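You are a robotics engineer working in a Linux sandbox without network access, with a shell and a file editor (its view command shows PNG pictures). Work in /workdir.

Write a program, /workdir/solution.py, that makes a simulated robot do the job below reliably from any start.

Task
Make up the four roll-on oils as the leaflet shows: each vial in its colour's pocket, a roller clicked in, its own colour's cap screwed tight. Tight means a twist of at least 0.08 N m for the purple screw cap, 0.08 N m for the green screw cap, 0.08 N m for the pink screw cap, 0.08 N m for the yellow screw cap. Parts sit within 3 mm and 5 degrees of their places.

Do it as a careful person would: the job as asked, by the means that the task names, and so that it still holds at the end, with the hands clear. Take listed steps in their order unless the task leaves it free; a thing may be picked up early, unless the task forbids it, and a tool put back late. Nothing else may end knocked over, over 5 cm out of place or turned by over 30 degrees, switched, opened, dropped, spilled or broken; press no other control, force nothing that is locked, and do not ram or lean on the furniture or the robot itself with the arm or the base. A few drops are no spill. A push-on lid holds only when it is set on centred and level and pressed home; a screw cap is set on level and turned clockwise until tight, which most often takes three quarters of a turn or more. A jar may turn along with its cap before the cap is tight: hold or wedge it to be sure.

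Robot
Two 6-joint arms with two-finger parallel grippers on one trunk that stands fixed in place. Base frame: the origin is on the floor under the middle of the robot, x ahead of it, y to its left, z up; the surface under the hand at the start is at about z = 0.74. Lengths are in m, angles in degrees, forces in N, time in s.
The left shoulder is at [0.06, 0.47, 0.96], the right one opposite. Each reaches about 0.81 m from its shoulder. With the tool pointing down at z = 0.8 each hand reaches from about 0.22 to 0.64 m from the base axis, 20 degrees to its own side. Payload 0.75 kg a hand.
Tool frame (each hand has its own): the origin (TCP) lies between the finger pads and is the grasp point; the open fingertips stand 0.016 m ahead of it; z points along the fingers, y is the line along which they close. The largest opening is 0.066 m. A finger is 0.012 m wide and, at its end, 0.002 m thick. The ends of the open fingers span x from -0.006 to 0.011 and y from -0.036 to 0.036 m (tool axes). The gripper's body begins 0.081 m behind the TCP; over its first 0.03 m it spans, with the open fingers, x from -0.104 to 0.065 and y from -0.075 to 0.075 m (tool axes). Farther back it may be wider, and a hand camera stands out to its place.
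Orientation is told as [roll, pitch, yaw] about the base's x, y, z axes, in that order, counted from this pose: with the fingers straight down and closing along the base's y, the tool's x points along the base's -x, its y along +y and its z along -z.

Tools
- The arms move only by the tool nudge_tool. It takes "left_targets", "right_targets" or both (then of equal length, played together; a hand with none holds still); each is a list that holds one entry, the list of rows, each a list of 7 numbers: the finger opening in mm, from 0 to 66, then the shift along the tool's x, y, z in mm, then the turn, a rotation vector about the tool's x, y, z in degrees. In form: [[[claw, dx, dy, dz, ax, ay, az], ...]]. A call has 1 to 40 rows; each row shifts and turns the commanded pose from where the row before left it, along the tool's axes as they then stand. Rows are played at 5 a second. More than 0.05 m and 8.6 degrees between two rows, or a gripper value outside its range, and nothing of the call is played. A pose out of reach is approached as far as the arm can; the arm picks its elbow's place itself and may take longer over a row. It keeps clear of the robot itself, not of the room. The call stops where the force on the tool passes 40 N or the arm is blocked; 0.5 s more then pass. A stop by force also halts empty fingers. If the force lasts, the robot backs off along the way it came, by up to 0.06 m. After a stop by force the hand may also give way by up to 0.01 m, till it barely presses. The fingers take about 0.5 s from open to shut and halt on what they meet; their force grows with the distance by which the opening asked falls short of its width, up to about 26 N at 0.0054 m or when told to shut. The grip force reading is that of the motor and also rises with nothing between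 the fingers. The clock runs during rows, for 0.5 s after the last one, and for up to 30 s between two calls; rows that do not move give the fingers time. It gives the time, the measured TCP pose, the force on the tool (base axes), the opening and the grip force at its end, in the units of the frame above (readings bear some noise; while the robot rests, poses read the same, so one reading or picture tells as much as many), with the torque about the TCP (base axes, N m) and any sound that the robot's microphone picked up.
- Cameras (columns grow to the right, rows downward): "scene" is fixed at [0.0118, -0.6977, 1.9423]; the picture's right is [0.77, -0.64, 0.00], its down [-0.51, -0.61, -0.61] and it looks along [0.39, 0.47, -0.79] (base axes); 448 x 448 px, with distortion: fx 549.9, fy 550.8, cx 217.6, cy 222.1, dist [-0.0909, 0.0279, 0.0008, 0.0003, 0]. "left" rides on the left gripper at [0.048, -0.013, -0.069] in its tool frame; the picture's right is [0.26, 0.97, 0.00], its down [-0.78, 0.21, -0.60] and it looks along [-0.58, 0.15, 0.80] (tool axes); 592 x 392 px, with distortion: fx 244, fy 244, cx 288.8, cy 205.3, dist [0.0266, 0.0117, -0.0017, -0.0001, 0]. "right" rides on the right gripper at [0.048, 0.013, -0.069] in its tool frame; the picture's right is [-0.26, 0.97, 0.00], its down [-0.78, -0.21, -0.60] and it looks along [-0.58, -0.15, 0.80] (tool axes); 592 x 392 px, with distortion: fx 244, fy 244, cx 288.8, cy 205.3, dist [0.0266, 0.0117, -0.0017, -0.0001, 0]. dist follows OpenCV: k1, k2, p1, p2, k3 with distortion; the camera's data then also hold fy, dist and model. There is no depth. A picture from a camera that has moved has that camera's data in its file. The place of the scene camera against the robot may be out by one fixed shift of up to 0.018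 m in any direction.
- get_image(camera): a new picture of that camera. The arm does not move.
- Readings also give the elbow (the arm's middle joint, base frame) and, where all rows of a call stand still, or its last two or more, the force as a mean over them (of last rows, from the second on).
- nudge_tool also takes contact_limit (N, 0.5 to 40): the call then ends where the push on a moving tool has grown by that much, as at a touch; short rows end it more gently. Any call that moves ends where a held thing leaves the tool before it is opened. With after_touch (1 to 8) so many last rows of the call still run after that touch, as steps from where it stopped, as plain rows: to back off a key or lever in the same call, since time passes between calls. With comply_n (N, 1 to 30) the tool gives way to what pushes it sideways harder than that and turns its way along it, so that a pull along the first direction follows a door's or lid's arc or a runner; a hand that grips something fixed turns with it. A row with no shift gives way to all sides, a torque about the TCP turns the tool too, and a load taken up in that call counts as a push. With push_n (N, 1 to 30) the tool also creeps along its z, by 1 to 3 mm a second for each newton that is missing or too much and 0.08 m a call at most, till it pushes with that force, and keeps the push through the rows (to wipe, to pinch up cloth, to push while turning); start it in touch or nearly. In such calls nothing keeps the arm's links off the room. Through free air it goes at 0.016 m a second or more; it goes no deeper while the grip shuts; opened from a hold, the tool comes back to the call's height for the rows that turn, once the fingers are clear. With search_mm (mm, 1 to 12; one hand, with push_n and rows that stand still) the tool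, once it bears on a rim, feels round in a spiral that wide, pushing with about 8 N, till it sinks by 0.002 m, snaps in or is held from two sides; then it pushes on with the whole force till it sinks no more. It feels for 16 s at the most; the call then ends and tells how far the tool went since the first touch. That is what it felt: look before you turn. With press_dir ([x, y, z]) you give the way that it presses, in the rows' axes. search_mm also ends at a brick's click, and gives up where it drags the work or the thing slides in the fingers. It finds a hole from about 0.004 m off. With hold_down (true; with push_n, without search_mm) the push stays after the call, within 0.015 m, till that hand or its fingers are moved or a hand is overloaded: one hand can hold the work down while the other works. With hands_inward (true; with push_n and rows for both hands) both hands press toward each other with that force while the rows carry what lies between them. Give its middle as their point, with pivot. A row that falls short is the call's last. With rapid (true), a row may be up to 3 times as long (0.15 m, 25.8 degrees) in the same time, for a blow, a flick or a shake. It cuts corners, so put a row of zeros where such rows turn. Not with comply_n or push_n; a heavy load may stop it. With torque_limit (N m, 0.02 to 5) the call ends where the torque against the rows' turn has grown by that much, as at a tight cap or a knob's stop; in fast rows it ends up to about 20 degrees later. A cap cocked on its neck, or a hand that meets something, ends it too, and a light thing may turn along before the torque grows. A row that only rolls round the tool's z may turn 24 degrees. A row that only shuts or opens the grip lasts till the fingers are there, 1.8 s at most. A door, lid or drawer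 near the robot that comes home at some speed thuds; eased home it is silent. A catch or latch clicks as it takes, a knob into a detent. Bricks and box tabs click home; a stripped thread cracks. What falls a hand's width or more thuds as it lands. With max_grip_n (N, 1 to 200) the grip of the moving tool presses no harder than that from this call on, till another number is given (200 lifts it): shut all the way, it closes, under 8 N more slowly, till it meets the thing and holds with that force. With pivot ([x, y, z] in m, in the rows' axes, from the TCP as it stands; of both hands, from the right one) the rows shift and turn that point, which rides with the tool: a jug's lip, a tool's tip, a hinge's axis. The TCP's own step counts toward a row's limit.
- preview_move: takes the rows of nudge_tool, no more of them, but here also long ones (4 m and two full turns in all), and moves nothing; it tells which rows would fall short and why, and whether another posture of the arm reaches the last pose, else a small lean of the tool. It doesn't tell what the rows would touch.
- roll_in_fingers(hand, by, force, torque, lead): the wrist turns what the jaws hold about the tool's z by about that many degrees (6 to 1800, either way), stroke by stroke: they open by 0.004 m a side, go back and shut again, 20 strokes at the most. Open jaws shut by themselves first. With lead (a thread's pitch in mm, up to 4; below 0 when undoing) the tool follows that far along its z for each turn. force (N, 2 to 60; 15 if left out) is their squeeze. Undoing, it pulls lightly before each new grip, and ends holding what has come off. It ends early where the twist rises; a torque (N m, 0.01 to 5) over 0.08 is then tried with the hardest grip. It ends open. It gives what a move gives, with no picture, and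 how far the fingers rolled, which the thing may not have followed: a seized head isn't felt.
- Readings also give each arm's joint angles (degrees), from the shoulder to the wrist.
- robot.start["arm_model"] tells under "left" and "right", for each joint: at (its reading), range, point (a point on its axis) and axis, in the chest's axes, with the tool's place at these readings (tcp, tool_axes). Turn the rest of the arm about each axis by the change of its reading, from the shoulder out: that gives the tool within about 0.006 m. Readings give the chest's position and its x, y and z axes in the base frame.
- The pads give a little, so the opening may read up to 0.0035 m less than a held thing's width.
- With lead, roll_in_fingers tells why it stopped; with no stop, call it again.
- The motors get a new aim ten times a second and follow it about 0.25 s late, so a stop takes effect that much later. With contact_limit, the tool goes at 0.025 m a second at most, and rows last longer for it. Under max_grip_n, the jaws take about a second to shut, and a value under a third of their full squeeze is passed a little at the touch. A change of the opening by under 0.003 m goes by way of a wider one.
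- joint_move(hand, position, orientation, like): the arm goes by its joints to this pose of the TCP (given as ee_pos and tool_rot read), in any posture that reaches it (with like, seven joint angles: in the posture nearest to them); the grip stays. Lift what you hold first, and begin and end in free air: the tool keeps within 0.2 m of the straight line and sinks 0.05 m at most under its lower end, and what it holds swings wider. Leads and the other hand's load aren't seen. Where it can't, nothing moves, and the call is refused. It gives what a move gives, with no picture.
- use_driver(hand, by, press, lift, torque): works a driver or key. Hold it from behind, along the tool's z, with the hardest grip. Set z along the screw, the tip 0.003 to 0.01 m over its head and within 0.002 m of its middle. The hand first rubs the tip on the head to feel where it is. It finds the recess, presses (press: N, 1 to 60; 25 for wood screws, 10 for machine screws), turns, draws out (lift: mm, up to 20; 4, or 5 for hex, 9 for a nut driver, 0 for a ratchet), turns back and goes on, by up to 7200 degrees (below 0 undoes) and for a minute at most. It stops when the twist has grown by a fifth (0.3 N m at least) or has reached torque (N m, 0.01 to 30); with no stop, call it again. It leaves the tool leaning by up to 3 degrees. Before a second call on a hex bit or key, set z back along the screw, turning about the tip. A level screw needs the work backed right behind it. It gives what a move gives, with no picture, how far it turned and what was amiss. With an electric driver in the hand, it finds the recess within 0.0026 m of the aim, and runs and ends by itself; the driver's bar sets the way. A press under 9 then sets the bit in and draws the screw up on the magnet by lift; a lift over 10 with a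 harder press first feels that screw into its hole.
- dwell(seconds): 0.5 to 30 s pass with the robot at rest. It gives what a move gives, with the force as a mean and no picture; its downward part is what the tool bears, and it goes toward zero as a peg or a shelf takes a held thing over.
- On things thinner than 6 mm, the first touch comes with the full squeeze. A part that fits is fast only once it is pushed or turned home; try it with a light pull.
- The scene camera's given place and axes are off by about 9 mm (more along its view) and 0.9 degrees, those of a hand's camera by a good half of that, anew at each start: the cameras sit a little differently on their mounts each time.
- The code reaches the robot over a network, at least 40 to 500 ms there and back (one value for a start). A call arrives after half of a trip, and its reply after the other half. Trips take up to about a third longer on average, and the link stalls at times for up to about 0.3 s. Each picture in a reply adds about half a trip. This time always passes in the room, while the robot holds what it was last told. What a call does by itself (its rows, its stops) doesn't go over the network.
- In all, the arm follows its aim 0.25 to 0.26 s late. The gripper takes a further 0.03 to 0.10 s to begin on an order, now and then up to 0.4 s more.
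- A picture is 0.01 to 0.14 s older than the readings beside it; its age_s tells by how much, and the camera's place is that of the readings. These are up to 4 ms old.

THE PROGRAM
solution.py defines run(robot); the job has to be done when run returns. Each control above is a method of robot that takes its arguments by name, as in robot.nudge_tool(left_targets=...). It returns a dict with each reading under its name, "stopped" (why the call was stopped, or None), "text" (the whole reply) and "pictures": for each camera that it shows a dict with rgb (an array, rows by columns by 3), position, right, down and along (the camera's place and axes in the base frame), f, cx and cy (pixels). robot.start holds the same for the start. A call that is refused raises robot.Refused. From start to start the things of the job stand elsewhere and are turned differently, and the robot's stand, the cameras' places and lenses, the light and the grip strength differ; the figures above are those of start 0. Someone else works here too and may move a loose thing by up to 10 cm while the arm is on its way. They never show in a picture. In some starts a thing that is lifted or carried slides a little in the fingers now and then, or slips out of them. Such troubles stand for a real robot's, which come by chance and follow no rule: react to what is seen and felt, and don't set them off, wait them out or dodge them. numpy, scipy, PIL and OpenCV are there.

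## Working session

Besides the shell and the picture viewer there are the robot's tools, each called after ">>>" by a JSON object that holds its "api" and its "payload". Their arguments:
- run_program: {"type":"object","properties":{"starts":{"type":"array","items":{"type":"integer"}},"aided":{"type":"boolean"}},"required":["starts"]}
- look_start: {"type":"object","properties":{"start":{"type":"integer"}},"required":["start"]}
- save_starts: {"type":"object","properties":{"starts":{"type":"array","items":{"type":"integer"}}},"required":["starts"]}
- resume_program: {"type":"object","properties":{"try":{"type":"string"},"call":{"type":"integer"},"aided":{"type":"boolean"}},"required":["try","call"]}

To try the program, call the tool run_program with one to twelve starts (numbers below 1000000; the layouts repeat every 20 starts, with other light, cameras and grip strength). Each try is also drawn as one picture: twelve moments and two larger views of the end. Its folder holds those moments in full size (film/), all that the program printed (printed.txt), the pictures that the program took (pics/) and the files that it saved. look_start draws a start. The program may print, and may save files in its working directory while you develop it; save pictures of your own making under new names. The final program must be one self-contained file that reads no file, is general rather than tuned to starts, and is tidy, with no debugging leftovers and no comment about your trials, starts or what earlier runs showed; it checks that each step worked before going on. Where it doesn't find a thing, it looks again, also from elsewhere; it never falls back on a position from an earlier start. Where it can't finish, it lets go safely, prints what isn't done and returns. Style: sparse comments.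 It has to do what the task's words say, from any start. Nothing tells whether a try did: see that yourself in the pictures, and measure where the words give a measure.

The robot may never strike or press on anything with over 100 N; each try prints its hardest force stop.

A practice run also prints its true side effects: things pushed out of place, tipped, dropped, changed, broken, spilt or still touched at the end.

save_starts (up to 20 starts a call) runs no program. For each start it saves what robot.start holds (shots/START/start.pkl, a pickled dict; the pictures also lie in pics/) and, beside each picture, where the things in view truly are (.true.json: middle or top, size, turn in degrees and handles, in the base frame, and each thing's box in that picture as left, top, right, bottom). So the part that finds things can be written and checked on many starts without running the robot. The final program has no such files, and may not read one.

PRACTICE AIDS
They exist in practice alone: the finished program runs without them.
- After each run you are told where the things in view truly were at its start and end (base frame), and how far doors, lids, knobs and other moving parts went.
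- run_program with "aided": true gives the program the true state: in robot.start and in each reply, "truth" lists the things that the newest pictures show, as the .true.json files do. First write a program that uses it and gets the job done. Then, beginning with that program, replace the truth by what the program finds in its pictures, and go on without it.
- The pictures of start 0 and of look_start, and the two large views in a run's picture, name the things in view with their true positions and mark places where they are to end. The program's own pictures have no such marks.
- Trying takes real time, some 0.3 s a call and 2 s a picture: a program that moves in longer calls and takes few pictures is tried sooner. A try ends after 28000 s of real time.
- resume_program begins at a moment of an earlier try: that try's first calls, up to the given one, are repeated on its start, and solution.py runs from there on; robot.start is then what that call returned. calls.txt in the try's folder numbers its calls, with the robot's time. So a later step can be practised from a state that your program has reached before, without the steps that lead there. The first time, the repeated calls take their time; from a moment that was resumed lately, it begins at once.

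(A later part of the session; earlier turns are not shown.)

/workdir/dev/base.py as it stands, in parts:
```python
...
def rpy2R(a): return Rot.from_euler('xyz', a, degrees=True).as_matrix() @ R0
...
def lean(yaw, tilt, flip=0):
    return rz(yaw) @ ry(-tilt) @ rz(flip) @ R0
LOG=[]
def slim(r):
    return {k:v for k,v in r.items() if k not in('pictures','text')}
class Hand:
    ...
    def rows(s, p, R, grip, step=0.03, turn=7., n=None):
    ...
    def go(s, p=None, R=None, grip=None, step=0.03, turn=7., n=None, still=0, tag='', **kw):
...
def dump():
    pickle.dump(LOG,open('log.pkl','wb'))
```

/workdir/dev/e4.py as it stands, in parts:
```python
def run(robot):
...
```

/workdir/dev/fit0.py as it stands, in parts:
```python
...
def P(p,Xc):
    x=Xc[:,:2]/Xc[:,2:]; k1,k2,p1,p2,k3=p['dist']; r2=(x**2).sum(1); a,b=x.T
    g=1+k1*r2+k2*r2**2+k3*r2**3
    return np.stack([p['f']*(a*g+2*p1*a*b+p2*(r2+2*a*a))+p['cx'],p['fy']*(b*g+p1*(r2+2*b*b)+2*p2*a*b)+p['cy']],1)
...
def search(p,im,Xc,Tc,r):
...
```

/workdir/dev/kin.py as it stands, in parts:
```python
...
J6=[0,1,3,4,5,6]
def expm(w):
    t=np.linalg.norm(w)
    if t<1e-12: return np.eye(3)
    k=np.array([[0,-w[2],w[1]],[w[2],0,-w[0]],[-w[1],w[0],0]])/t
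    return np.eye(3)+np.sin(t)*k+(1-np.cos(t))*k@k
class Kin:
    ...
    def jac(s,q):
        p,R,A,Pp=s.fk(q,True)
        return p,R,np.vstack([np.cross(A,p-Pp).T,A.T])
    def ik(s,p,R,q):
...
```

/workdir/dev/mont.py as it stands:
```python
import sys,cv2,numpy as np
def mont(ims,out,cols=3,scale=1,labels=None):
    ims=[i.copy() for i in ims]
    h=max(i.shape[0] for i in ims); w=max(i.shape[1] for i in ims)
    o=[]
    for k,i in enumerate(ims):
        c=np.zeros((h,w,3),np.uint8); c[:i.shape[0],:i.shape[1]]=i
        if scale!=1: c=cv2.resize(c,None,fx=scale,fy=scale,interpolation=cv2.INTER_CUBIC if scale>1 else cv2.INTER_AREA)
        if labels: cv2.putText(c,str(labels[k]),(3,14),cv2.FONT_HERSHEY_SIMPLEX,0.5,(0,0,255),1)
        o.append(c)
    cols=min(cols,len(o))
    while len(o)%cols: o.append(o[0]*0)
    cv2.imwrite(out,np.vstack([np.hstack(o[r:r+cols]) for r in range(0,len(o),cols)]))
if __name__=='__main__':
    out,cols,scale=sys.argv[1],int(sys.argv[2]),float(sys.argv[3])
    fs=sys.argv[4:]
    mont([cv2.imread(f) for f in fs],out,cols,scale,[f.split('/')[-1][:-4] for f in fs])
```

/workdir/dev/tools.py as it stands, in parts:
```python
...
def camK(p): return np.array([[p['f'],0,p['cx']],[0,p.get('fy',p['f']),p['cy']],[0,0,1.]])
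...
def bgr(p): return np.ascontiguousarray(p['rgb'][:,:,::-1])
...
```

```bash
cd /workdir; cat > dev/a5.py <<'EOF'
from tools import *
from kin import *
from base import rpy2R
for run in('006_start8','006_start5'):
    L=pickle.load(open(f'runs/{run}/log.pkl','rb')); am=L.pop()
    for side in('left','right'):
        K=Kin({'arm_model':am},side); rows=[]
        for tag,s,p,R,r in L:
            if s!=side: continue
            qm=np.radians(r[s+'_joint angles'])[J6]; qc=K.ik(p,R,qm)
            qf=K.ik(np.array(r[s+'_ee_pos']),rpy2R(r[s+'_tool_rot']),qm)
            rows.append((tag,np.degrees(qc),np.degrees(qm),np.degrees(qf)))
        print(run,side,'fk-vs-read',np.mean([r[3]-r[2] for r in rows],0).round(2),np.std([r[3]-r[2] for r in rows],0).round(2))
        grp=[];
        for i,r in enumerate(rows):
            if r[0]=='goto': grp.append([])
            if r[0][0]=='d' and r[0]!='dwell': grp[-1].append((r[1]-r[2],r[2]-rows[i-1][2],int(r[0][1])))
            if r[0] in('jm','first','dwell') and run[-1]=='8': print('   ',r[0],(r[1]-r[2]).round(2),(rows[i-1][1]-rows[i-1][2]).round(2) if r[0]=='dwell' else '')
        for g in grp[:3]:
            E=np.array([x[0] for x in g]);M=np.array([x[1] for x in g])
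            s=''
            for j in range(6):
                up=E[M[:,j]>.25,j];dn=E[M[:,j]<-.25,j]
                s+=' |%5.2f(%.2f) %5.2f(%.2f)'%(up.mean(),up.std(),dn.mean(),dn.std())
            print(s)
EOF
python dev/a5.py 2>/dev/null
```

```text
006_start8 left fk-vs-read [ 0.01 -0.01  0.01  0.01 -0.01  0.01] [0.04 0.04 0.05 0.05 0.06 0.06]
    first [ 0.03  0.03 -0.13 -0.17  0.11 -0.03] 
    dwell [-0.02 -0.77 -0.48 -0.21  0.47  0.18] [-0.12 -1.17 -0.58 -0.21  0.57  0.18]
    jm [-0.3  -0.1  -0.96  0.    0.29 -0.  ] 
    dwell [-0.23 -0.44 -0.53  0.25 -0.02 -0.18] [-0.33 -0.24 -0.73  0.35 -0.12 -0.18]
    dwell [-0.03 -0.29 -0.41  0.23  0.16  0.02] [-0.03 -0.09 -0.81  0.23  0.26  0.02]
 | 0.23(0.08) -0.10(0.05) | 1.06(0.09) -1.24(0.05) | 0.20(0.06) -0.60(0.16) |-0.11(0.17) -0.45(0.16) | 0.28(0.19) -0.08(0.13) | 0.41(0.28)  0.01(0.20)
 | 0.15(0.08) -0.19(0.08) |-0.21(0.11) -2.68(0.06) |-0.01(0.18) -0.78(0.24) | 0.24(0.12) -0.17(0.16) | 0.17(0.24) -0.19(0.23) | 0.16(0.18) -0.21(0.12)
 | 0.17(0.09) -0.19(0.06) |-0.10(0.10) -2.39(0.10) | 0.05(0.18) -0.66(0.14) | 0.17(0.13) -0.15(0.11) | 0.22(0.16) -0.21(0.22) | 0.13(0.22) -0.15(0.15)
006_start8 right fk-vs-read [-0.   -0.    0.01  0.01 -0.01  0.01] [0.04 0.04 0.06 0.05 0.06 0.05]
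    first [ 0.24 -0.01 -0.09 -0.19  0.08  0.21] 
    dwell [-0.04 -1.74  0.07  0.13  0.16  0.11] [-0.14 -2.04  0.37  0.13  0.26  0.11]
    jm [-0.11 -2.6   0.14 -0.3  -0.42  0.3 ] 
    dwell [ 0.11 -2.15 -0.6  -0.29  0.14 -0.01] [ 0.21 -2.45 -1.   -0.29  0.24 -0.11]
    dwell [ 0.05 -1.53 -0.25  0.2   0.02  0.02] [ 0.15 -1.73 -0.65  0.2   0.12  0.02]
 | 0.14(0.08) -0.13(0.07) | 0.33(0.15) -2.14(0.11) | 0.60(0.16) -0.27(0.26) | 0.44(0.10)  0.10(0.15) | 0.15(0.16) -0.40(0.23) | 0.09(0.18) -0.29(0.11)
 | 0.18(0.06) -0.16(0.09) |-0.24(0.11) -2.52(0.13) |-0.01(0.21) -0.83(0.22) | 0.02(0.13) -0.16(0.13) | 0.20(0.20) -0.23(0.24) | 0.19(0.18) -0.12(0.14)
 | 0.13(0.08) -0.19(0.11) |-0.12(0.08) -2.27(0.07) | 0.09(0.12) -0.64(0.07) | 0.12(0.15) -0.10(0.13) | 0.21(0.17) -0.27(0.12) | 0.15(0.20) -0.31(0.12)
006_start5 left fk-vs-read [-0.    0.01 -0.01  0.01  0.01 -0.  ] [0.03 0.04 0.04 0.05 0.05 0.07]
 | 0.20(0.08) -0.10(0.09) | 0.90(0.18) -1.18(0.11) | 0.30(0.35) -0.37(0.21) | 0.03(0.20) -0.31(0.14) | 0.13(0.23) -0.19(0.25) | 0.21(0.18) -0.11(0.24)
 | 0.08(0.10) -0.23(0.07) |-0.32(0.17) -2.55(0.11) |-0.09(0.27) -0.85(0.19) | 0.18(0.16) -0.21(0.16) | 0.19(0.23) -0.28(0.24) | 0.05(0.16) -0.21(0.22)
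 | 0.07(0.09) -0.25(0.07) |-0.22(0.12) -2.24(0.07) | 0.17(0.22) -0.64(0.16) | 0.15(0.11) -0.06(0.14) | 0.21(0.26) -0.21(0.19) | 0.08(0.20) -0.28(0.11)
006_start5 right fk-vs-read [-0.    0.   -0.01  0.01 -0.   -0.01] [0.04 0.04 0.07 0.05 0.07 0.05]
 | 0.14(0.11) -0.21(0.08) | 0.48(0.15) -2.05(0.14) | 0.33(0.25) -0.37(0.19) | 0.56(0.11)  0.34(0.12) | 0.15(0.16) -0.22(0.19) |-0.02(0.12) -0.26(0.13)
 | 0.13(0.11) -0.10(0.10) |-0.21(0.10) -2.59(0.07) |-0.13(0.23) -0.80(0.23) | 0.09(0.15) -0.17(0.25) | 0.17(0.20) -0.20(0.23) | 0.18(0.22) -0.23(0.14)
 | 0.23(0.10) -0.17(0.10) |-0.13(0.16) -2.39(0.15) | 0.06(0.14) -0.65(0.17) | 0.00(0.15) -0.19(0.15) | 0.17(0.22) -0.22(0.18) | 0.18(0.22) -0.12(0.16)
```

```bash
cd /workdir; cat > dev/a6.py <<'EOF'
from tools import *
from kin import *
from base import rpy2R
for run in('006_start8',):
    L=pickle.load(open(f'runs/{run}/log.pkl','rb')); am=L.pop()
    for side in('left','right'):
        K=Kin({'arm_model':am},side); rows=[];on=False
        for tag,s,p,R,r in L:
            if s!=side: continue
            on|=tag=='jm'
            if not on: continue
            qm=np.radians(r[s+'_joint angles'])[J6]; qc=K.ik(p,R,qm)
            _,_,J=K.jac(qm); tau=J.T@np.r_[r[s+'_contact_force'],r[s+'_torque']]
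            rows.append((qc-qm,tau,qm))
        E=np.array([r[0] for r in rows]);T=np.array([r[1] for r in rows])
        for sl in(slice(2,27),slice(28,53)):
          for j in range(6):
            a=np.polyfit(E[sl,j],T[sl,j],1); print('%7.1f %6.2f (%.2f)'%(*a,np.std(T[sl,j]-np.polyval(a,E[sl,j]))),end=' |')
          print()
        if side=='right':
            print(np.c_[np.degrees(E[2:27,1]),T[2:27,1],np.degrees(E[2:27,2]),T[2:27,2]].round(2).T)
EOF
python dev/a6.py
```

```text
    9.4   0.08 (0.30) |  -16.0  -0.30 (0.55) | -112.7  -0.83 (0.52) |   -6.4   0.04 (0.08) |  -17.0  -0.02 (0.59) |   -2.1   0.00 (0.03) |
  -18.7   0.04 (0.24) |  -20.2  -0.29 (0.34) |  -94.4  -0.48 (0.40) |   -8.5   0.01 (0.12) |    8.2   0.01 (0.42) |   -1.0  -0.01 (0.02) |
  -52.1   0.08 (0.21) |  -16.5  -0.29 (0.45) |  -91.6  -0.69 (0.57) |   -8.4   0.00 (0.09) |  -17.7  -0.00 (0.50) |   -1.1  -0.00 (0.02) |
  -13.5  -0.04 (0.22) |  -15.1  -0.09 (0.36) | -112.0  -0.48 (0.40) |  -12.7  -0.02 (0.09) |  -37.2  -0.02 (0.42) |   -2.0  -0.00 (0.02) |
[[-2.69 -1.83 -0.35 -2.69 -1.53 -0.06 -0.74 -0.25 -1.18 -2.43 -1.77 -2.52 -0.23 -2.63 -1.45 -0.2  -0.98 -0.21 -2.36 -1.41 -0.38 -2.3  -1.03 -2.45 -2.15]
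 [ 1.23 -0.54 -0.32  0.7   0.7  -1.04 -0.63  0.37 -0.24  0.09  0.68  0.54  0.34 -0.17 -0.44  0.09 -0.12 -0.4   0.15  0.2   0.03  0.04  0.33  0.96  0.43]
 [-0.63  0.22  0.05 -0.66 -1.16 -0.33 -0.14 -0.96  0.29 -0.26 -0.66 -0.7  -1.01  0.09 -0.12 -0.44 -0.45  0.17 -0.83 -0.99 -0.57 -0.24 -0.74 -1.   -0.6 ]
 [ 0.69 -1.05  0.09  0.52  0.99 -0.93 -1.    1.32 -0.77 -0.92  0.96  0.47  1.52 -1.34 -1.12  0.91  0.41 -0.42 -0.48  0.51  0.75 -1.12  0.96  0.62 -0.19]]
```

```bash
cd /workdir; cat > dev/a7.py <<'EOF'
from fit0 import *
from kin import expm
Rm,tm=pickle.load(open('my/mount8.pkl','rb'))
L=dict(pickle.load(open('runs/005_start8/log.pkl','rb')))
g=lambda n:list(L[n]['pictures'].values())[0]
ops={66:.0659,50:.0496,36:.0358,24:.0237}
def model(G,op):
    ax,az,bx,bz,cx,y0,ox,oy,cy,ay=G
    X=[];T=[];K=[]
    for sg in(-1,1):
        A=np.array([ax,ay,az]);B=np.array([bx,y0,bz]);C=np.array([cx,cy,-.04]);O=np.array([ox,oy,-.015])
        for k,(a,b,s) in enumerate(((A,B,np.linspace(.2,.8,8)),(B,C,np.linspace(.04,1,30)),(A,O,np.linspace(.08,.9,20)))):
            x=a+s[:,None]*(b-a); x[:,1]=sg*(x[:,1]+op/2); t=(b-a)*[1,sg,1]
            X.append(x);T+=[t/np.linalg.norm(t)]*len(s);K+=[k+3*(sg>0)]*len(s)
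    return np.vstack(X),np.array(T),np.array(K)
# coarse lines from hand-picked pixels
p=g('g66')
Z=lambda x,y,k:((x-888*(k%2))/1.5-.2,(y-588*(k//2))/1.5-.2)
def ray(u):
    n=cv2.undistortPoints(np.array([[u]],float),camK(p),np.array(p['dist']))[0,0]; return Rm@np.r_[n,1]
d=ray(Z(243,586,0)); print('C',tm+d*(-.033-tm[1])/d[1]); d=ray(Z(855,586,0)); print('C',tm+d*(.033-tm[1])/d[1])
n1=np.cross(ray(Z(299,238,0)),ray(Z(0,370,0))); n2=np.cross(ray(Z(380,806,2)),ray(Z(135,932,2))); n3=np.cross(ray(Z(572,168,0)),ray(Z(850,150,0)))
o=np.cross(n1,n3*[1,-1,1]); o*=-.03/o[2]; print('O',o,np.cross(n1,n2)/np.cross(n1,n2)[2]*-.03)
d=ray(Z(243,586,0)); c=tm+d*(-.033-tm[1])/d[1]; B=np.array([-.0012,0,.0142]); cx=B[0]+(c[0]-B[0])*(-.04-B[2])/(c[2]-B[2])
G=np.array([.0087,.0145,-.0012,.0142,cx,0,.0087+o[0],abs(o[1]),0,0]); x=np.r_[G,np.zeros(6)]
ims={o:cv2.GaussianBlur(g('g%d'%o)['rgb'].astype('f4'),(0,0),.7) for o in ops}
for r in(10,6,4,2,2):
    M={}
    for o in ops:
        X,T,K=model(x[:10],ops[o]); R=expm(x[10:13])@Rm
        m,n,ok=search(p,ims[o],(X-tm-x[13:])@R,T@R,r)
        if o==24: ok&=(K<2)
        M[o]=m,n,ok
    def f(y):
        R=expm(y[10:13])@Rm
        return np.concatenate([((P(p,(model(y[:10],ops[o])[0]-tm-y[13:])@R)-M[o][0])*M[o][1]).sum(1)[M[o][2]] for o in ops]+[y[10:13]/np.radians([.15,.05,.4])*.3,y[13:]/[.0002,.0004,.0004]*.3])
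    s=least_squares(f,x,loss='cauchy',f_scale=max(.3,r/5),x_scale=.001); x=s.x
    print((x[:10]*1000).round(2),np.degrees(x[10:13]).round(2),(x[13:]*1000).round(2),np.median(abs(s.fun)))
for o in ops:
    X,T,K=model(x[:10],ops[o]); R=expm(x[10:13])@Rm; e=((P(p,(X-tm-x[13:])@R)-M[o][0])*M[o][1]).sum(1)
    print(o,[(round(np.median(e[(K==k)&M[o][2]]),2),int(((K==k)&M[o][2]&(abs(e)<.6)).sum())) for k in range(6) if ((K==k)&M[o][2]).any()])
EOF
python dev/a7.py | sed 's/np.float64//g'
```

```text
C [-0.0154 -0.033  -0.0502]
C [-0.0039  0.033  -0.0577]
O [ 0.006  -0.0148 -0.03  ] [ 0.0059 -0.015  -0.03  ]
[  8.81  15.26  -1.2   14.19 -19.66  -0.11  14.49  15.47   4.61   0.24] [ 0.   -0.   -0.29] [-0.   -0.28  0.02] 0.1528241119779524
[  8.8   15.28  -1.2   14.21 -20.88  -0.11  14.53  15.16   5.47   0.26] [-0.02 -0.   -0.29] [-0.   -0.32 -0.01] 0.14397898264197723
[  8.8   15.29  -1.19  14.23 -20.92  -0.11  14.51  15.28   5.5    0.27] [-0.03 -0.   -0.31] [ 0.   -0.34  0.  ] 0.15825824624947463
[  8.79  15.3   -1.19  14.22 -20.94  -0.11  14.51  15.27   5.5    0.27] [-0.02  0.   -0.3 ] [-0.   -0.32  0.  ] 0.14387263090861296
[  8.79  15.3   -1.2   14.23 -20.92  -0.11  14.5   15.3    5.49   0.27] [-0.02 -0.   -0.3 ] [-0.   -0.32  0.  ] 0.14380807562981382
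66 [((-0.05), 8), ((0.06), 30), ((0.04), 20), ((-0.03), 8), ((-0.19), 30), ((-0.03), 20)]
50 [((-0.26), 8), ((-0.31), 30), ((0.03), 20), ((0.22), 8), ((0.33), 30), ((0.16), 20)]
36 [((0.14), 8), ((0.08), 29), ((0.12), 20), ((-0.24), 8), ((-0.05), 30), ((0.17), 20)]
24 [((0.18), 8), ((0.01), 28)]
```

```bash
cd /workdir; cat > dev/e5.py <<'EOF'
def run(robot):
    Hand.show=lambda s,tag='':None
    tr={}
    def get(n): return [t for t in robot.start['truth'] if n in t['name']]
    LOG.append(('start',robot.start))
    L,R=Hand(robot,'left'),Hand(robot,'right')
    def snap(H,n):
        r=H.snap(n); r.update({k:v for k,v in slim(H.r).items() if k!='truth'})
    L.go(p=[.40,.28,.93],R=lean(0,0),still=3); snap(L,'Lf66')
    L.go(grip=42,still=4); snap(L,'Lf42')
    L.go(p=[.53,.25,.94],R=lean(0,15),grip=66,still=3); snap(L,'Lv')
    v=get('lemon')[0]; c=np.array(v['centre']); y=v['yaw']+90
    L.go(p=c+[0,0,.012]+lean(y,25)[:,2]*-.06,R=lean(y,25),still=3); snap(L,'Lv1')
    L.go(p=c+[0,0,.012]+lean(y,25)[:,2]*-.025,step=.01,still=3); snap(L,'Lv2')
    L.go(p=[.45,.28,.93],R=lean(0,0))
    R.go(p=[.53,-.11,.92],R=lean(15,22),still=3); snap(R,'Rb')
    R.go(p=[.53,-.39,.90],R=lean(0,5),still=3); snap(R,'Rt')
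    R.go(grip=42,still=4); snap(R,'Rf42')
    c=np.array(get('yellow')[0]['centre'])
    R.go(p=c+[0,0,.045],R=lean(0,0),grip=50,still=3); snap(R,'Rc')
    c=np.array(get('ball')[1]['centre'])
    R.go(p=c+[-.005,0,.045],R=lean(0,10),grip=40,still=3); snap(R,'Rr')
    R.go(p=[.45,-.35,.93],R=lean(0,0))
    dump()
EOF
cat dev/base.py dev/e5.py > solution.py
```

```text
(no output)
```

>>> {"api": "run_program", "payload": {"starts": [0,3,9,10,13,15,17], "aided": true}}

```text
start 0: the program ran to its end; ended at 30 s after 22 calls; force stops 0; side effects: none; picture: runs/007_start0/film.png
truly, at the start (base frame, m): slate filling block middle [0.577, -0.021, 0.754], turned -112.0 degrees; lavender oil vial middle [0.607, 0.205, 0.784], turned -99.0 degrees; mint oil vial middle [0.542, 0.306, 0.784], turned -99.0 degrees; rose oil vial middle [0.621, 0.294, 0.784], turned -99.0 degrees; lemon oil vial middle [0.528, 0.217, 0.784], turned -99.0 degrees; roller ball middle [0.611, -0.321, 0.764], turned -84.0 degrees; purple screw cap middle [0.542, -0.43, 0.763], turned -84.0 degrees; roller ball middle [0.617, -0.371, 0.764], turned -84.0 degrees; green screw cap middle [0.532, -0.327, 0.763], turned -84.0 degrees; roller ball middle [0.622, -0.421, 0.764], turned -84.0 degrees; pink screw cap middle [0.547, -0.482, 0.763], turned -84.0 degrees; roller ball middle [0.627, -0.471, 0.764], turned -84.0 degrees; yellow screw cap middle [0.537, -0.378, 0.763], turned -84.0 degrees; roller board middle [0.569, -0.401, 0.751], turned -84.0 degrees
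truly, at the end (base frame, m): slate filling block middle [0.577, -0.021, 0.754], turned -112.0 degrees; lavender oil vial middle [0.607, 0.205, 0.784], turned -99.0 degrees; mint oil vial middle [0.542, 0.306, 0.784], turned -99.0 degrees; rose oil vial middle [0.621, 0.294, 0.784], turned -99.0 degrees; lemon oil vial middle [0.528, 0.217, 0.784], turned -99.0 degrees; roller ball middle [0.611, -0.321, 0.764], turned -84.0 degrees; purple screw cap middle [0.542, -0.43, 0.763], turned -84.0 degrees; roller ball middle [0.617, -0.371, 0.764], turned -84.0 degrees; green screw cap middle [0.532, -0.327, 0.763], turned -84.0 degrees; roller ball middle [0.622, -0.421, 0.764], turned -84.0 degrees; pink screw cap middle [0.547, -0.482, 0.763], turned -84.0 degrees; roller ball middle [0.627, -0.471, 0.764], turned -84.0 degrees; yellow screw cap middle [0.537, -0.378, 0.763], turned -84.0 degrees; oil bottle board middle [0.564, 0.257, 0.744], turned -99.0 degrees; roller board middle [0.569, -0.401, 0.751], turned -84.0 degrees

start 3: the program ran to its end; ended at 37 s after 22 calls; force stops 0; side effects: none; picture: runs/007_start3/film.png
truly, at the start (base frame, m): slate filling block middle [0.585, -0.022, 0.754], turned -86.0 degrees; lavender oil vial middle [0.624, 0.198, 0.784], turned -92.0 degrees; mint oil vial middle [0.548, 0.291, 0.784], turned -92.0 degrees; rose oil vial middle [0.628, 0.288, 0.784], turned -92.0 degrees; lemon oil vial middle [0.544, 0.201, 0.784], turned -92.0 degrees; roller ball middle [0.608, -0.314, 0.764], turned -90.0 degrees; purple screw cap middle [0.528, -0.414, 0.763], turned -90.0 degrees; roller ball middle [0.608, -0.364, 0.764], turned -90.0 degrees; green screw cap middle [0.528, -0.31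, 0.763], turned -90.0 degrees; roller ball middle [0.608, -0.414, 0.764], turned -90.0 degrees; pink screw cap middle [0.528, -0.466, 0.763], turned -90.0 degrees; roller ball middle [0.608, -0.464, 0.764], turned -90.0 degrees; yellow screw cap middle [0.528, -0.362, 0.763], turned -90.0 degrees; roller board middle [0.558, -0.389, 0.751], turned -90.0 degrees; oil bottle board middle [0.576, 0.245, 0.744], turned -92.0 degrees
truly, at the end (base frame, m): slate filling block middle [0.585, -0.022, 0.754], turned -86.0 degrees; lavender oil vial middle [0.624, 0.198, 0.784], turned -92.0 degrees; mint oil vial middle [0.548, 0.291, 0.784], turned -92.0 degrees; rose oil vial middle [0.628, 0.288, 0.784], turned -92.0 degrees; lemon oil vial middle [0.544, 0.201, 0.784], turned -92.0 degrees; roller ball middle [0.608, -0.314, 0.764], turned -90.0 degrees; purple screw cap middle [0.528, -0.414, 0.763], turned -90.0 degrees; roller ball middle [0.608, -0.364, 0.764], turned -90.0 degrees; green screw cap middle [0.528, -0.31, 0.763], turned -90.0 degrees; roller ball middle [0.608, -0.414, 0.764], turned -90.0 degrees; pink screw cap middle [0.528, -0.466, 0.763], turned -90.0 degrees; roller ball middle [0.608, -0.464, 0.764], turned -90.0 degrees; yellow screw cap middle [0.528, -0.362, 0.763], turned -90.0 degrees; roller board middle [0.558, -0.389, 0.751], turned -90.0 degrees; oil bottle board middle [0.576, 0.245, 0.744], turned -92.0 degrees; roll-on set leaflet middle [0.795, -0.117, 0.873], turned -90.0 degrees

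start 9: the program ran to its end; ended at 36 s after 22 calls; force stops 0; side effects: none; picture: runs/007_start9/film.png
truly, at the start (base frame, m): slate filling block middle [0.553, -0.09, 0.754], turned -80.0 degrees; lavender oil vial middle [0.615, 0.205, 0.784], turned -90.0 degrees; mint oil vial middle [0.535, 0.295, 0.784], turned -90.0 degrees; rose oil vial middle [0.615, 0.295, 0.784], turned -90.0 degrees; lemon oil vial middle [0.535, 0.205, 0.784], turned -90.0 degrees; roller ball middle [0.605, -0.328, 0.764], turned -94.0 degrees; purple screw cap middle [0.518, -0.423, 0.763], turned -94.0 degrees; roller ball middle [0.601, -0.378, 0.764], turned -94.0 degrees; green screw cap middle [0.525, -0.319, 0.763], turned -94.0 degrees; roller ball middle [0.598, -0.427, 0.764], turned -94.0 degrees; pink screw cap middle [0.514, -0.475, 0.763], turned -94.0 degrees; roller ball middle [0.594, -0.477, 0.764], turned -94.0 degrees; yellow screw cap middle [0.522, -0.371, 0.763], turned -94.0 degrees; roller board middle [0.55, -0.399, 0.751], turned -94.0 degrees; oil bottle board middle [0.565, 0.25, 0.744], turned -90.0 degrees
truly, at the end (base frame, m): slate filling block middle [0.553, -0.09, 0.754], turned -80.0 degrees; lavender oil vial middle [0.615, 0.205, 0.784], turned -90.0 degrees; mint oil vial middle [0.535, 0.295, 0.784], turned -90.0 degrees; rose oil vial middle [0.615, 0.295, 0.784], turned -90.0 degrees; lemon oil vial middle [0.535, 0.205, 0.784], turned -90.0 degrees; roller ball middle [0.605, -0.328, 0.764], turned -94.0 degrees; purple screw cap middle [0.518, -0.423, 0.763], turned -94.0 degrees; roller ball middle [0.601, -0.378, 0.764], turned -94.0 degrees; green screw cap middle [0.525, -0.319, 0.763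], turned -94.0 degrees; roller ball middle [0.598, -0.427, 0.764], turned -94.0 degrees; pink screw cap middle [0.514, -0.475, 0.763], turned -94.0 degrees; roller ball middle [0.594, -0.477, 0.764], turned -94.0 degrees; yellow screw cap middle [0.522, -0.371, 0.763], turned -94.0 degrees; roller board middle [0.55, -0.399, 0.751], turned -94.0 degrees; oil bottle board middle [0.565, 0.25, 0.744], turned -90.0 degrees

start 10: the program ran to its end; ended at 29 s after 22 calls; force stops 0; side effects: none; picture: runs/007_start10/film.png
truly, at the start (base frame, m): slate filling block middle [0.543, -0.093, 0.754], turned -100.0 degrees; lavender oil vial middle [0.603, 0.2, 0.784], turned -93.0 degrees; mint oil vial middle [0.528, 0.294, 0.784], turned -93.0 degrees; rose oil vial middle [0.608, 0.29, 0.784], turned -93.0 degrees; lemon oil vial middle [0.523, 0.204, 0.784], turned -93.0 degrees; roller ball middle [0.601, -0.305, 0.764], turned -94.0 degrees; purple screw cap middle [0.514, -0.401, 0.763], turned -94.0 degrees; roller ball middle [0.597, -0.355, 0.764], turned -94.0 degrees; green screw cap middle [0.521, -0.297, 0.763], turned -94.0 degrees; roller ball middle [0.594, -0.405, 0.764], turned -94.0 degrees; pink screw cap middle [0.511, -0.453, 0.763], turned -94.0 degrees; roller ball middle [0.591, -0.455, 0.764], turned -94.0 degrees; yellow screw cap middle [0.518, -0.349, 0.763], turned -94.0 degrees; oil bottle board middle [0.555, 0.248, 0.744], turned -93.0 degrees; roller board middle [0.546, -0.377, 0.751], turned -94.0 degrees
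truly, at the end (base frame, m): slate filling block middle [0.543, -0.093, 0.754], turned -100.0 degrees; lavender oil vial middle [0.603, 0.2, 0.784], turned -93.0 degrees; mint oil vial middle [0.528, 0.294, 0.784], turned -93.0 degrees; rose oil vial middle [0.608, 0.29, 0.784], turned -93.0 degrees; lemon oil vial middle [0.523, 0.204, 0.784], turned -93.0 degrees; roller ball middle [0.601, -0.305, 0.764], turned -94.0 degrees; purple screw cap middle [0.514, -0.401, 0.763], turned -94.0 degrees; roller ball middle [0.597, -0.355, 0.764], turned -94.0 degrees; green screw cap middle [0.521, -0.297, 0.763], turned -94.0 degrees; roller ball middle [0.594, -0.405, 0.764], turned -94.0 degrees; pink screw cap middle [0.511, -0.453, 0.763], turned -94.0 degrees; roller ball middle [0.591, -0.455, 0.764], turned -94.0 degrees; yellow screw cap middle [0.518, -0.349, 0.763], turned -94.0 degrees; roller board middle [0.546, -0.377, 0.751], turned -94.0 degrees; oil bottle board middle [0.555, 0.248, 0.744], turned -93.0 degrees; roll-on set leaflet middle [0.786, -0.081, 0.873], turned -95.0 degrees

start 13: the program ran to its end; ended at 29 s after 22 calls; force stops 0; side effects: none; picture: runs/007_start13/film.png
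truly, at the start (base frame, m): slate filling block middle [0.562, -0.074, 0.754], turned -84.0 degrees; lavender oil vial middle [0.607, 0.193, 0.784], turned -99.0 degrees; mint oil vial middle [0.542, 0.294, 0.784], turned -99.0 degrees; rose oil vial middle [0.621, 0.282, 0.784], turned -99.0 degrees; lemon oil vial middle [0.528, 0.205, 0.784], turned -99.0 degrees; roller ball middle [0.606, -0.323, 0.764], turned -97.0 degrees; purple screw cap middle [0.514, -0.413, 0.763], turned -97.0 degrees; roller ball middle [0.599, -0.372, 0.764], turned -97.0 degrees; green screw cap middle [0.527, -0.31, 0.763], turned -97.0 degrees; roller ball middle [0.593, -0.422, 0.764], turned -97.0 degrees; pink screw cap middle [0.507, -0.464, 0.763], turned -97.0 degrees; roller ball middle [0.587, -0.471, 0.764], turned -97.0 degrees; yellow screw cap middle [0.52, -0.361, 0.763], turned -97.0 degrees; roller board middle [0.547, -0.391, 0.751], turned -97.0 degrees
truly, at the end (base frame, m): slate filling block middle [0.562, -0.074, 0.754], turned -84.0 degrees; lavender oil vial middle [0.607, 0.193, 0.784], turned -99.0 degrees; mint oil vial middle [0.542, 0.294, 0.784], turned -99.0 degrees; rose oil vial middle [0.621, 0.282, 0.784], turned -99.0 degrees; lemon oil vial middle [0.528, 0.205, 0.784], turned -99.0 degrees; roller ball middle [0.606, -0.323, 0.764], turned -97.0 degrees; purple screw cap middle [0.514, -0.413, 0.763], turned -97.0 degrees; roller ball middle [0.599, -0.372, 0.764], turned -97.0 degrees; green screw cap middle [0.527, -0.31, 0.763], turned -97.0 degrees; roller ball middle [0.593, -0.422, 0.764], turned -97.0 degrees; pink screw cap middle [0.507, -0.464, 0.763], turned -97.0 degrees; roller ball middle [0.587, -0.471, 0.764], turned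 -97.0 degrees; yellow screw cap middle [0.52, -0.361, 0.763], turned -97.0 degrees; roller board middle [0.547, -0.391, 0.751], turned -97.0 degrees; oil bottle board middle [0.564, 0.245, 0.744], turned -99.0 degrees; roll-on set leaflet middle [0.776, -0.131, 0.873], turned -86.0 degrees

start 15: the program ran to its end; ended at 31 s after 22 calls; force stops 0; side effects: none; picture: runs/007_start15/film.png
truly, at the start (base frame, m): slate filling block middle [0.557, -0.039, 0.754], turned -93.0 degrees; lavender oil vial middle [0.616, 0.209, 0.784], turned -90.0 degrees; mint oil vial middle [0.536, 0.298, 0.784], turned -90.0 degrees; rose oil vial middle [0.616, 0.299, 0.784], turned -90.0 degrees; lemon oil vial middle [0.536, 0.208, 0.784], turned -90.0 degrees; roller ball middle [0.615, -0.311, 0.764], turned -94.0 degrees; purple screw cap middle [0.527, -0.405, 0.763], turned -94.0 degrees; roller ball middle [0.611, -0.36, 0.764], turned -94.0 degrees; green screw cap middle [0.535, -0.302, 0.763], turned -94.0 degrees; roller ball middle [0.607, -0.41, 0.764], turned -94.0 degrees; pink screw cap middle [0.524, -0.457, 0.763], turned -94.0 degrees; roller ball middle [0.604, -0.46, 0.764], turned -94.0 degrees; yellow screw cap middle [0.531, -0.353, 0.763], turned -94.0 degrees; roller board middle [0.559, -0.382, 0.751], turned -94.0 degrees
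truly, at the end (base frame, m): slate filling block middle [0.557, -0.039, 0.754], turned -93.0 degrees; lavender oil vial middle [0.616, 0.209, 0.784], turned -90.0 degrees; mint oil vial middle [0.536, 0.298, 0.784], turned -90.0 degrees; rose oil vial middle [0.616, 0.299, 0.784], turned -90.0 degrees; lemon oil vial middle [0.536, 0.208, 0.784], turned -90.0 degrees; roller ball middle [0.615, -0.311, 0.764], turned -94.0 degrees; purple screw cap middle [0.527, -0.405, 0.763], turned -94.0 degrees; roller ball middle [0.611, -0.36, 0.764], turned -94.0 degrees; green screw cap middle [0.535, -0.302, 0.763], turned -94.0 degrees; roller ball middle [0.607, -0.41, 0.764], turned -94.0 degrees; pink screw cap middle [0.524, -0.457, 0.763], turned -94.0 degrees; roller ball middle [0.604, -0.46, 0.764], turned -94.0 degrees; yellow screw cap middle [0.531, -0.353, 0.763], turned -94.0 degrees; oil bottle board middle [0.566, 0.253, 0.744], turned -90.0 degrees; roller board middle [0.559, -0.382, 0.751], turned -94.0 degrees; roll-on set leaflet middle [0.819, -0.132, 0.873], turned -90.0 degrees

start 17: the program ran to its end; ended at 28 s after 22 calls; force stops 0; side effects: none; picture: runs/007_start17/film.png
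truly, at the start (base frame, m): slate filling block middle [0.546, -0.06, 0.754], turned -87.0 degrees; lavender oil vial middle [0.613, 0.201, 0.784], turned -88.0 degrees; mint oil vial middle [0.529, 0.288, 0.784], turned -88.0 degrees; rose oil vial middle [0.609, 0.291, 0.784], turned -88.0 degrees; lemon oil vial middle [0.533, 0.198, 0.784], turned -88.0 degrees; roller ball middle [0.627, -0.314, 0.764], turned -90.0 degrees; purple screw cap middle [0.548, -0.416, 0.763], turned -90.0 degrees; roller ball middle [0.627, -0.364, 0.764], turned -90.0 degrees; green screw cap middle [0.547, -0.312, 0.763], turned -90.0 degrees; roller ball middle [0.628, -0.414, 0.764], turned -90.0 degrees; pink screw cap middle [0.548, -0.468, 0.763], turned -90.0 degrees; roller ball middle [0.628, -0.464, 0.764], turned -90.0 degrees; yellow screw cap middle [0.547, -0.364, 0.763], turned -90.0 degrees; roller board middle [0.577, -0.39, 0.751], turned -90.0 degrees; oil bottle board middle [0.561, 0.244, 0.744], turned -88.0 degrees
truly, at the end (base frame, m): slate filling block middle [0.546, -0.06, 0.754], turned -87.0 degrees; lavender oil vial middle [0.613, 0.201, 0.784], turned -88.0 degrees; mint oil vial middle [0.529, 0.288, 0.784], turned -88.0 degrees; rose oil vial middle [0.609, 0.291, 0.784], turned -88.0 degrees; lemon oil vial middle [0.533, 0.198, 0.784], turned -88.0 degrees; roller ball middle [0.627, -0.314, 0.764], turned -90.0 degrees; purple screw cap middle [0.548, -0.416, 0.763], turned -90.0 degrees; roller ball middle [0.627, -0.364, 0.764], turned -90.0 degrees; green screw cap middle [0.547, -0.312, 0.763], turned -90.0 degrees; roller ball middle [0.628, -0.414, 0.764], turned -90.0 degrees; pink screw cap middle [0.548, -0.468, 0.763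], turned -90.0 degrees; roller ball middle [0.628, -0.464, 0.764], turned -90.0 degrees; yellow screw cap middle [0.547, -0.364, 0.763], turned -90.0 degrees; oil bottle board middle [0.561, 0.244, 0.744], turned -88.0 degrees; roller board middle [0.577, -0.39, 0.751], turned -90.0 degrees; roll-on set leaflet middle [0.791, -0.112, 0.873], turned -89.0 degrees
```

```bash
cd /workdir; cat >> dev/tools.py <<'EOF'
def load(run): return dict(pickle.load(open(f'/workdir/runs/{run}/log.pkl','rb')))
def pic(r): return list(r['pictures'].values())[0]
EOF
python - <<'EOF'
import sys; sys.path.insert(0,'dev')
from tools import *
ims=[]
for s in (0,3,9,10,13,15,17):
    L=load(f'007_start{s}')
    for n in('Lv','Lv2','Rb','Rt','Rr'): ims.append(bgr(pic(L[n]))[:270,60:540])
mont(ims,'my/a.png',5,.8)
EOF
```

```text
(no output)
```

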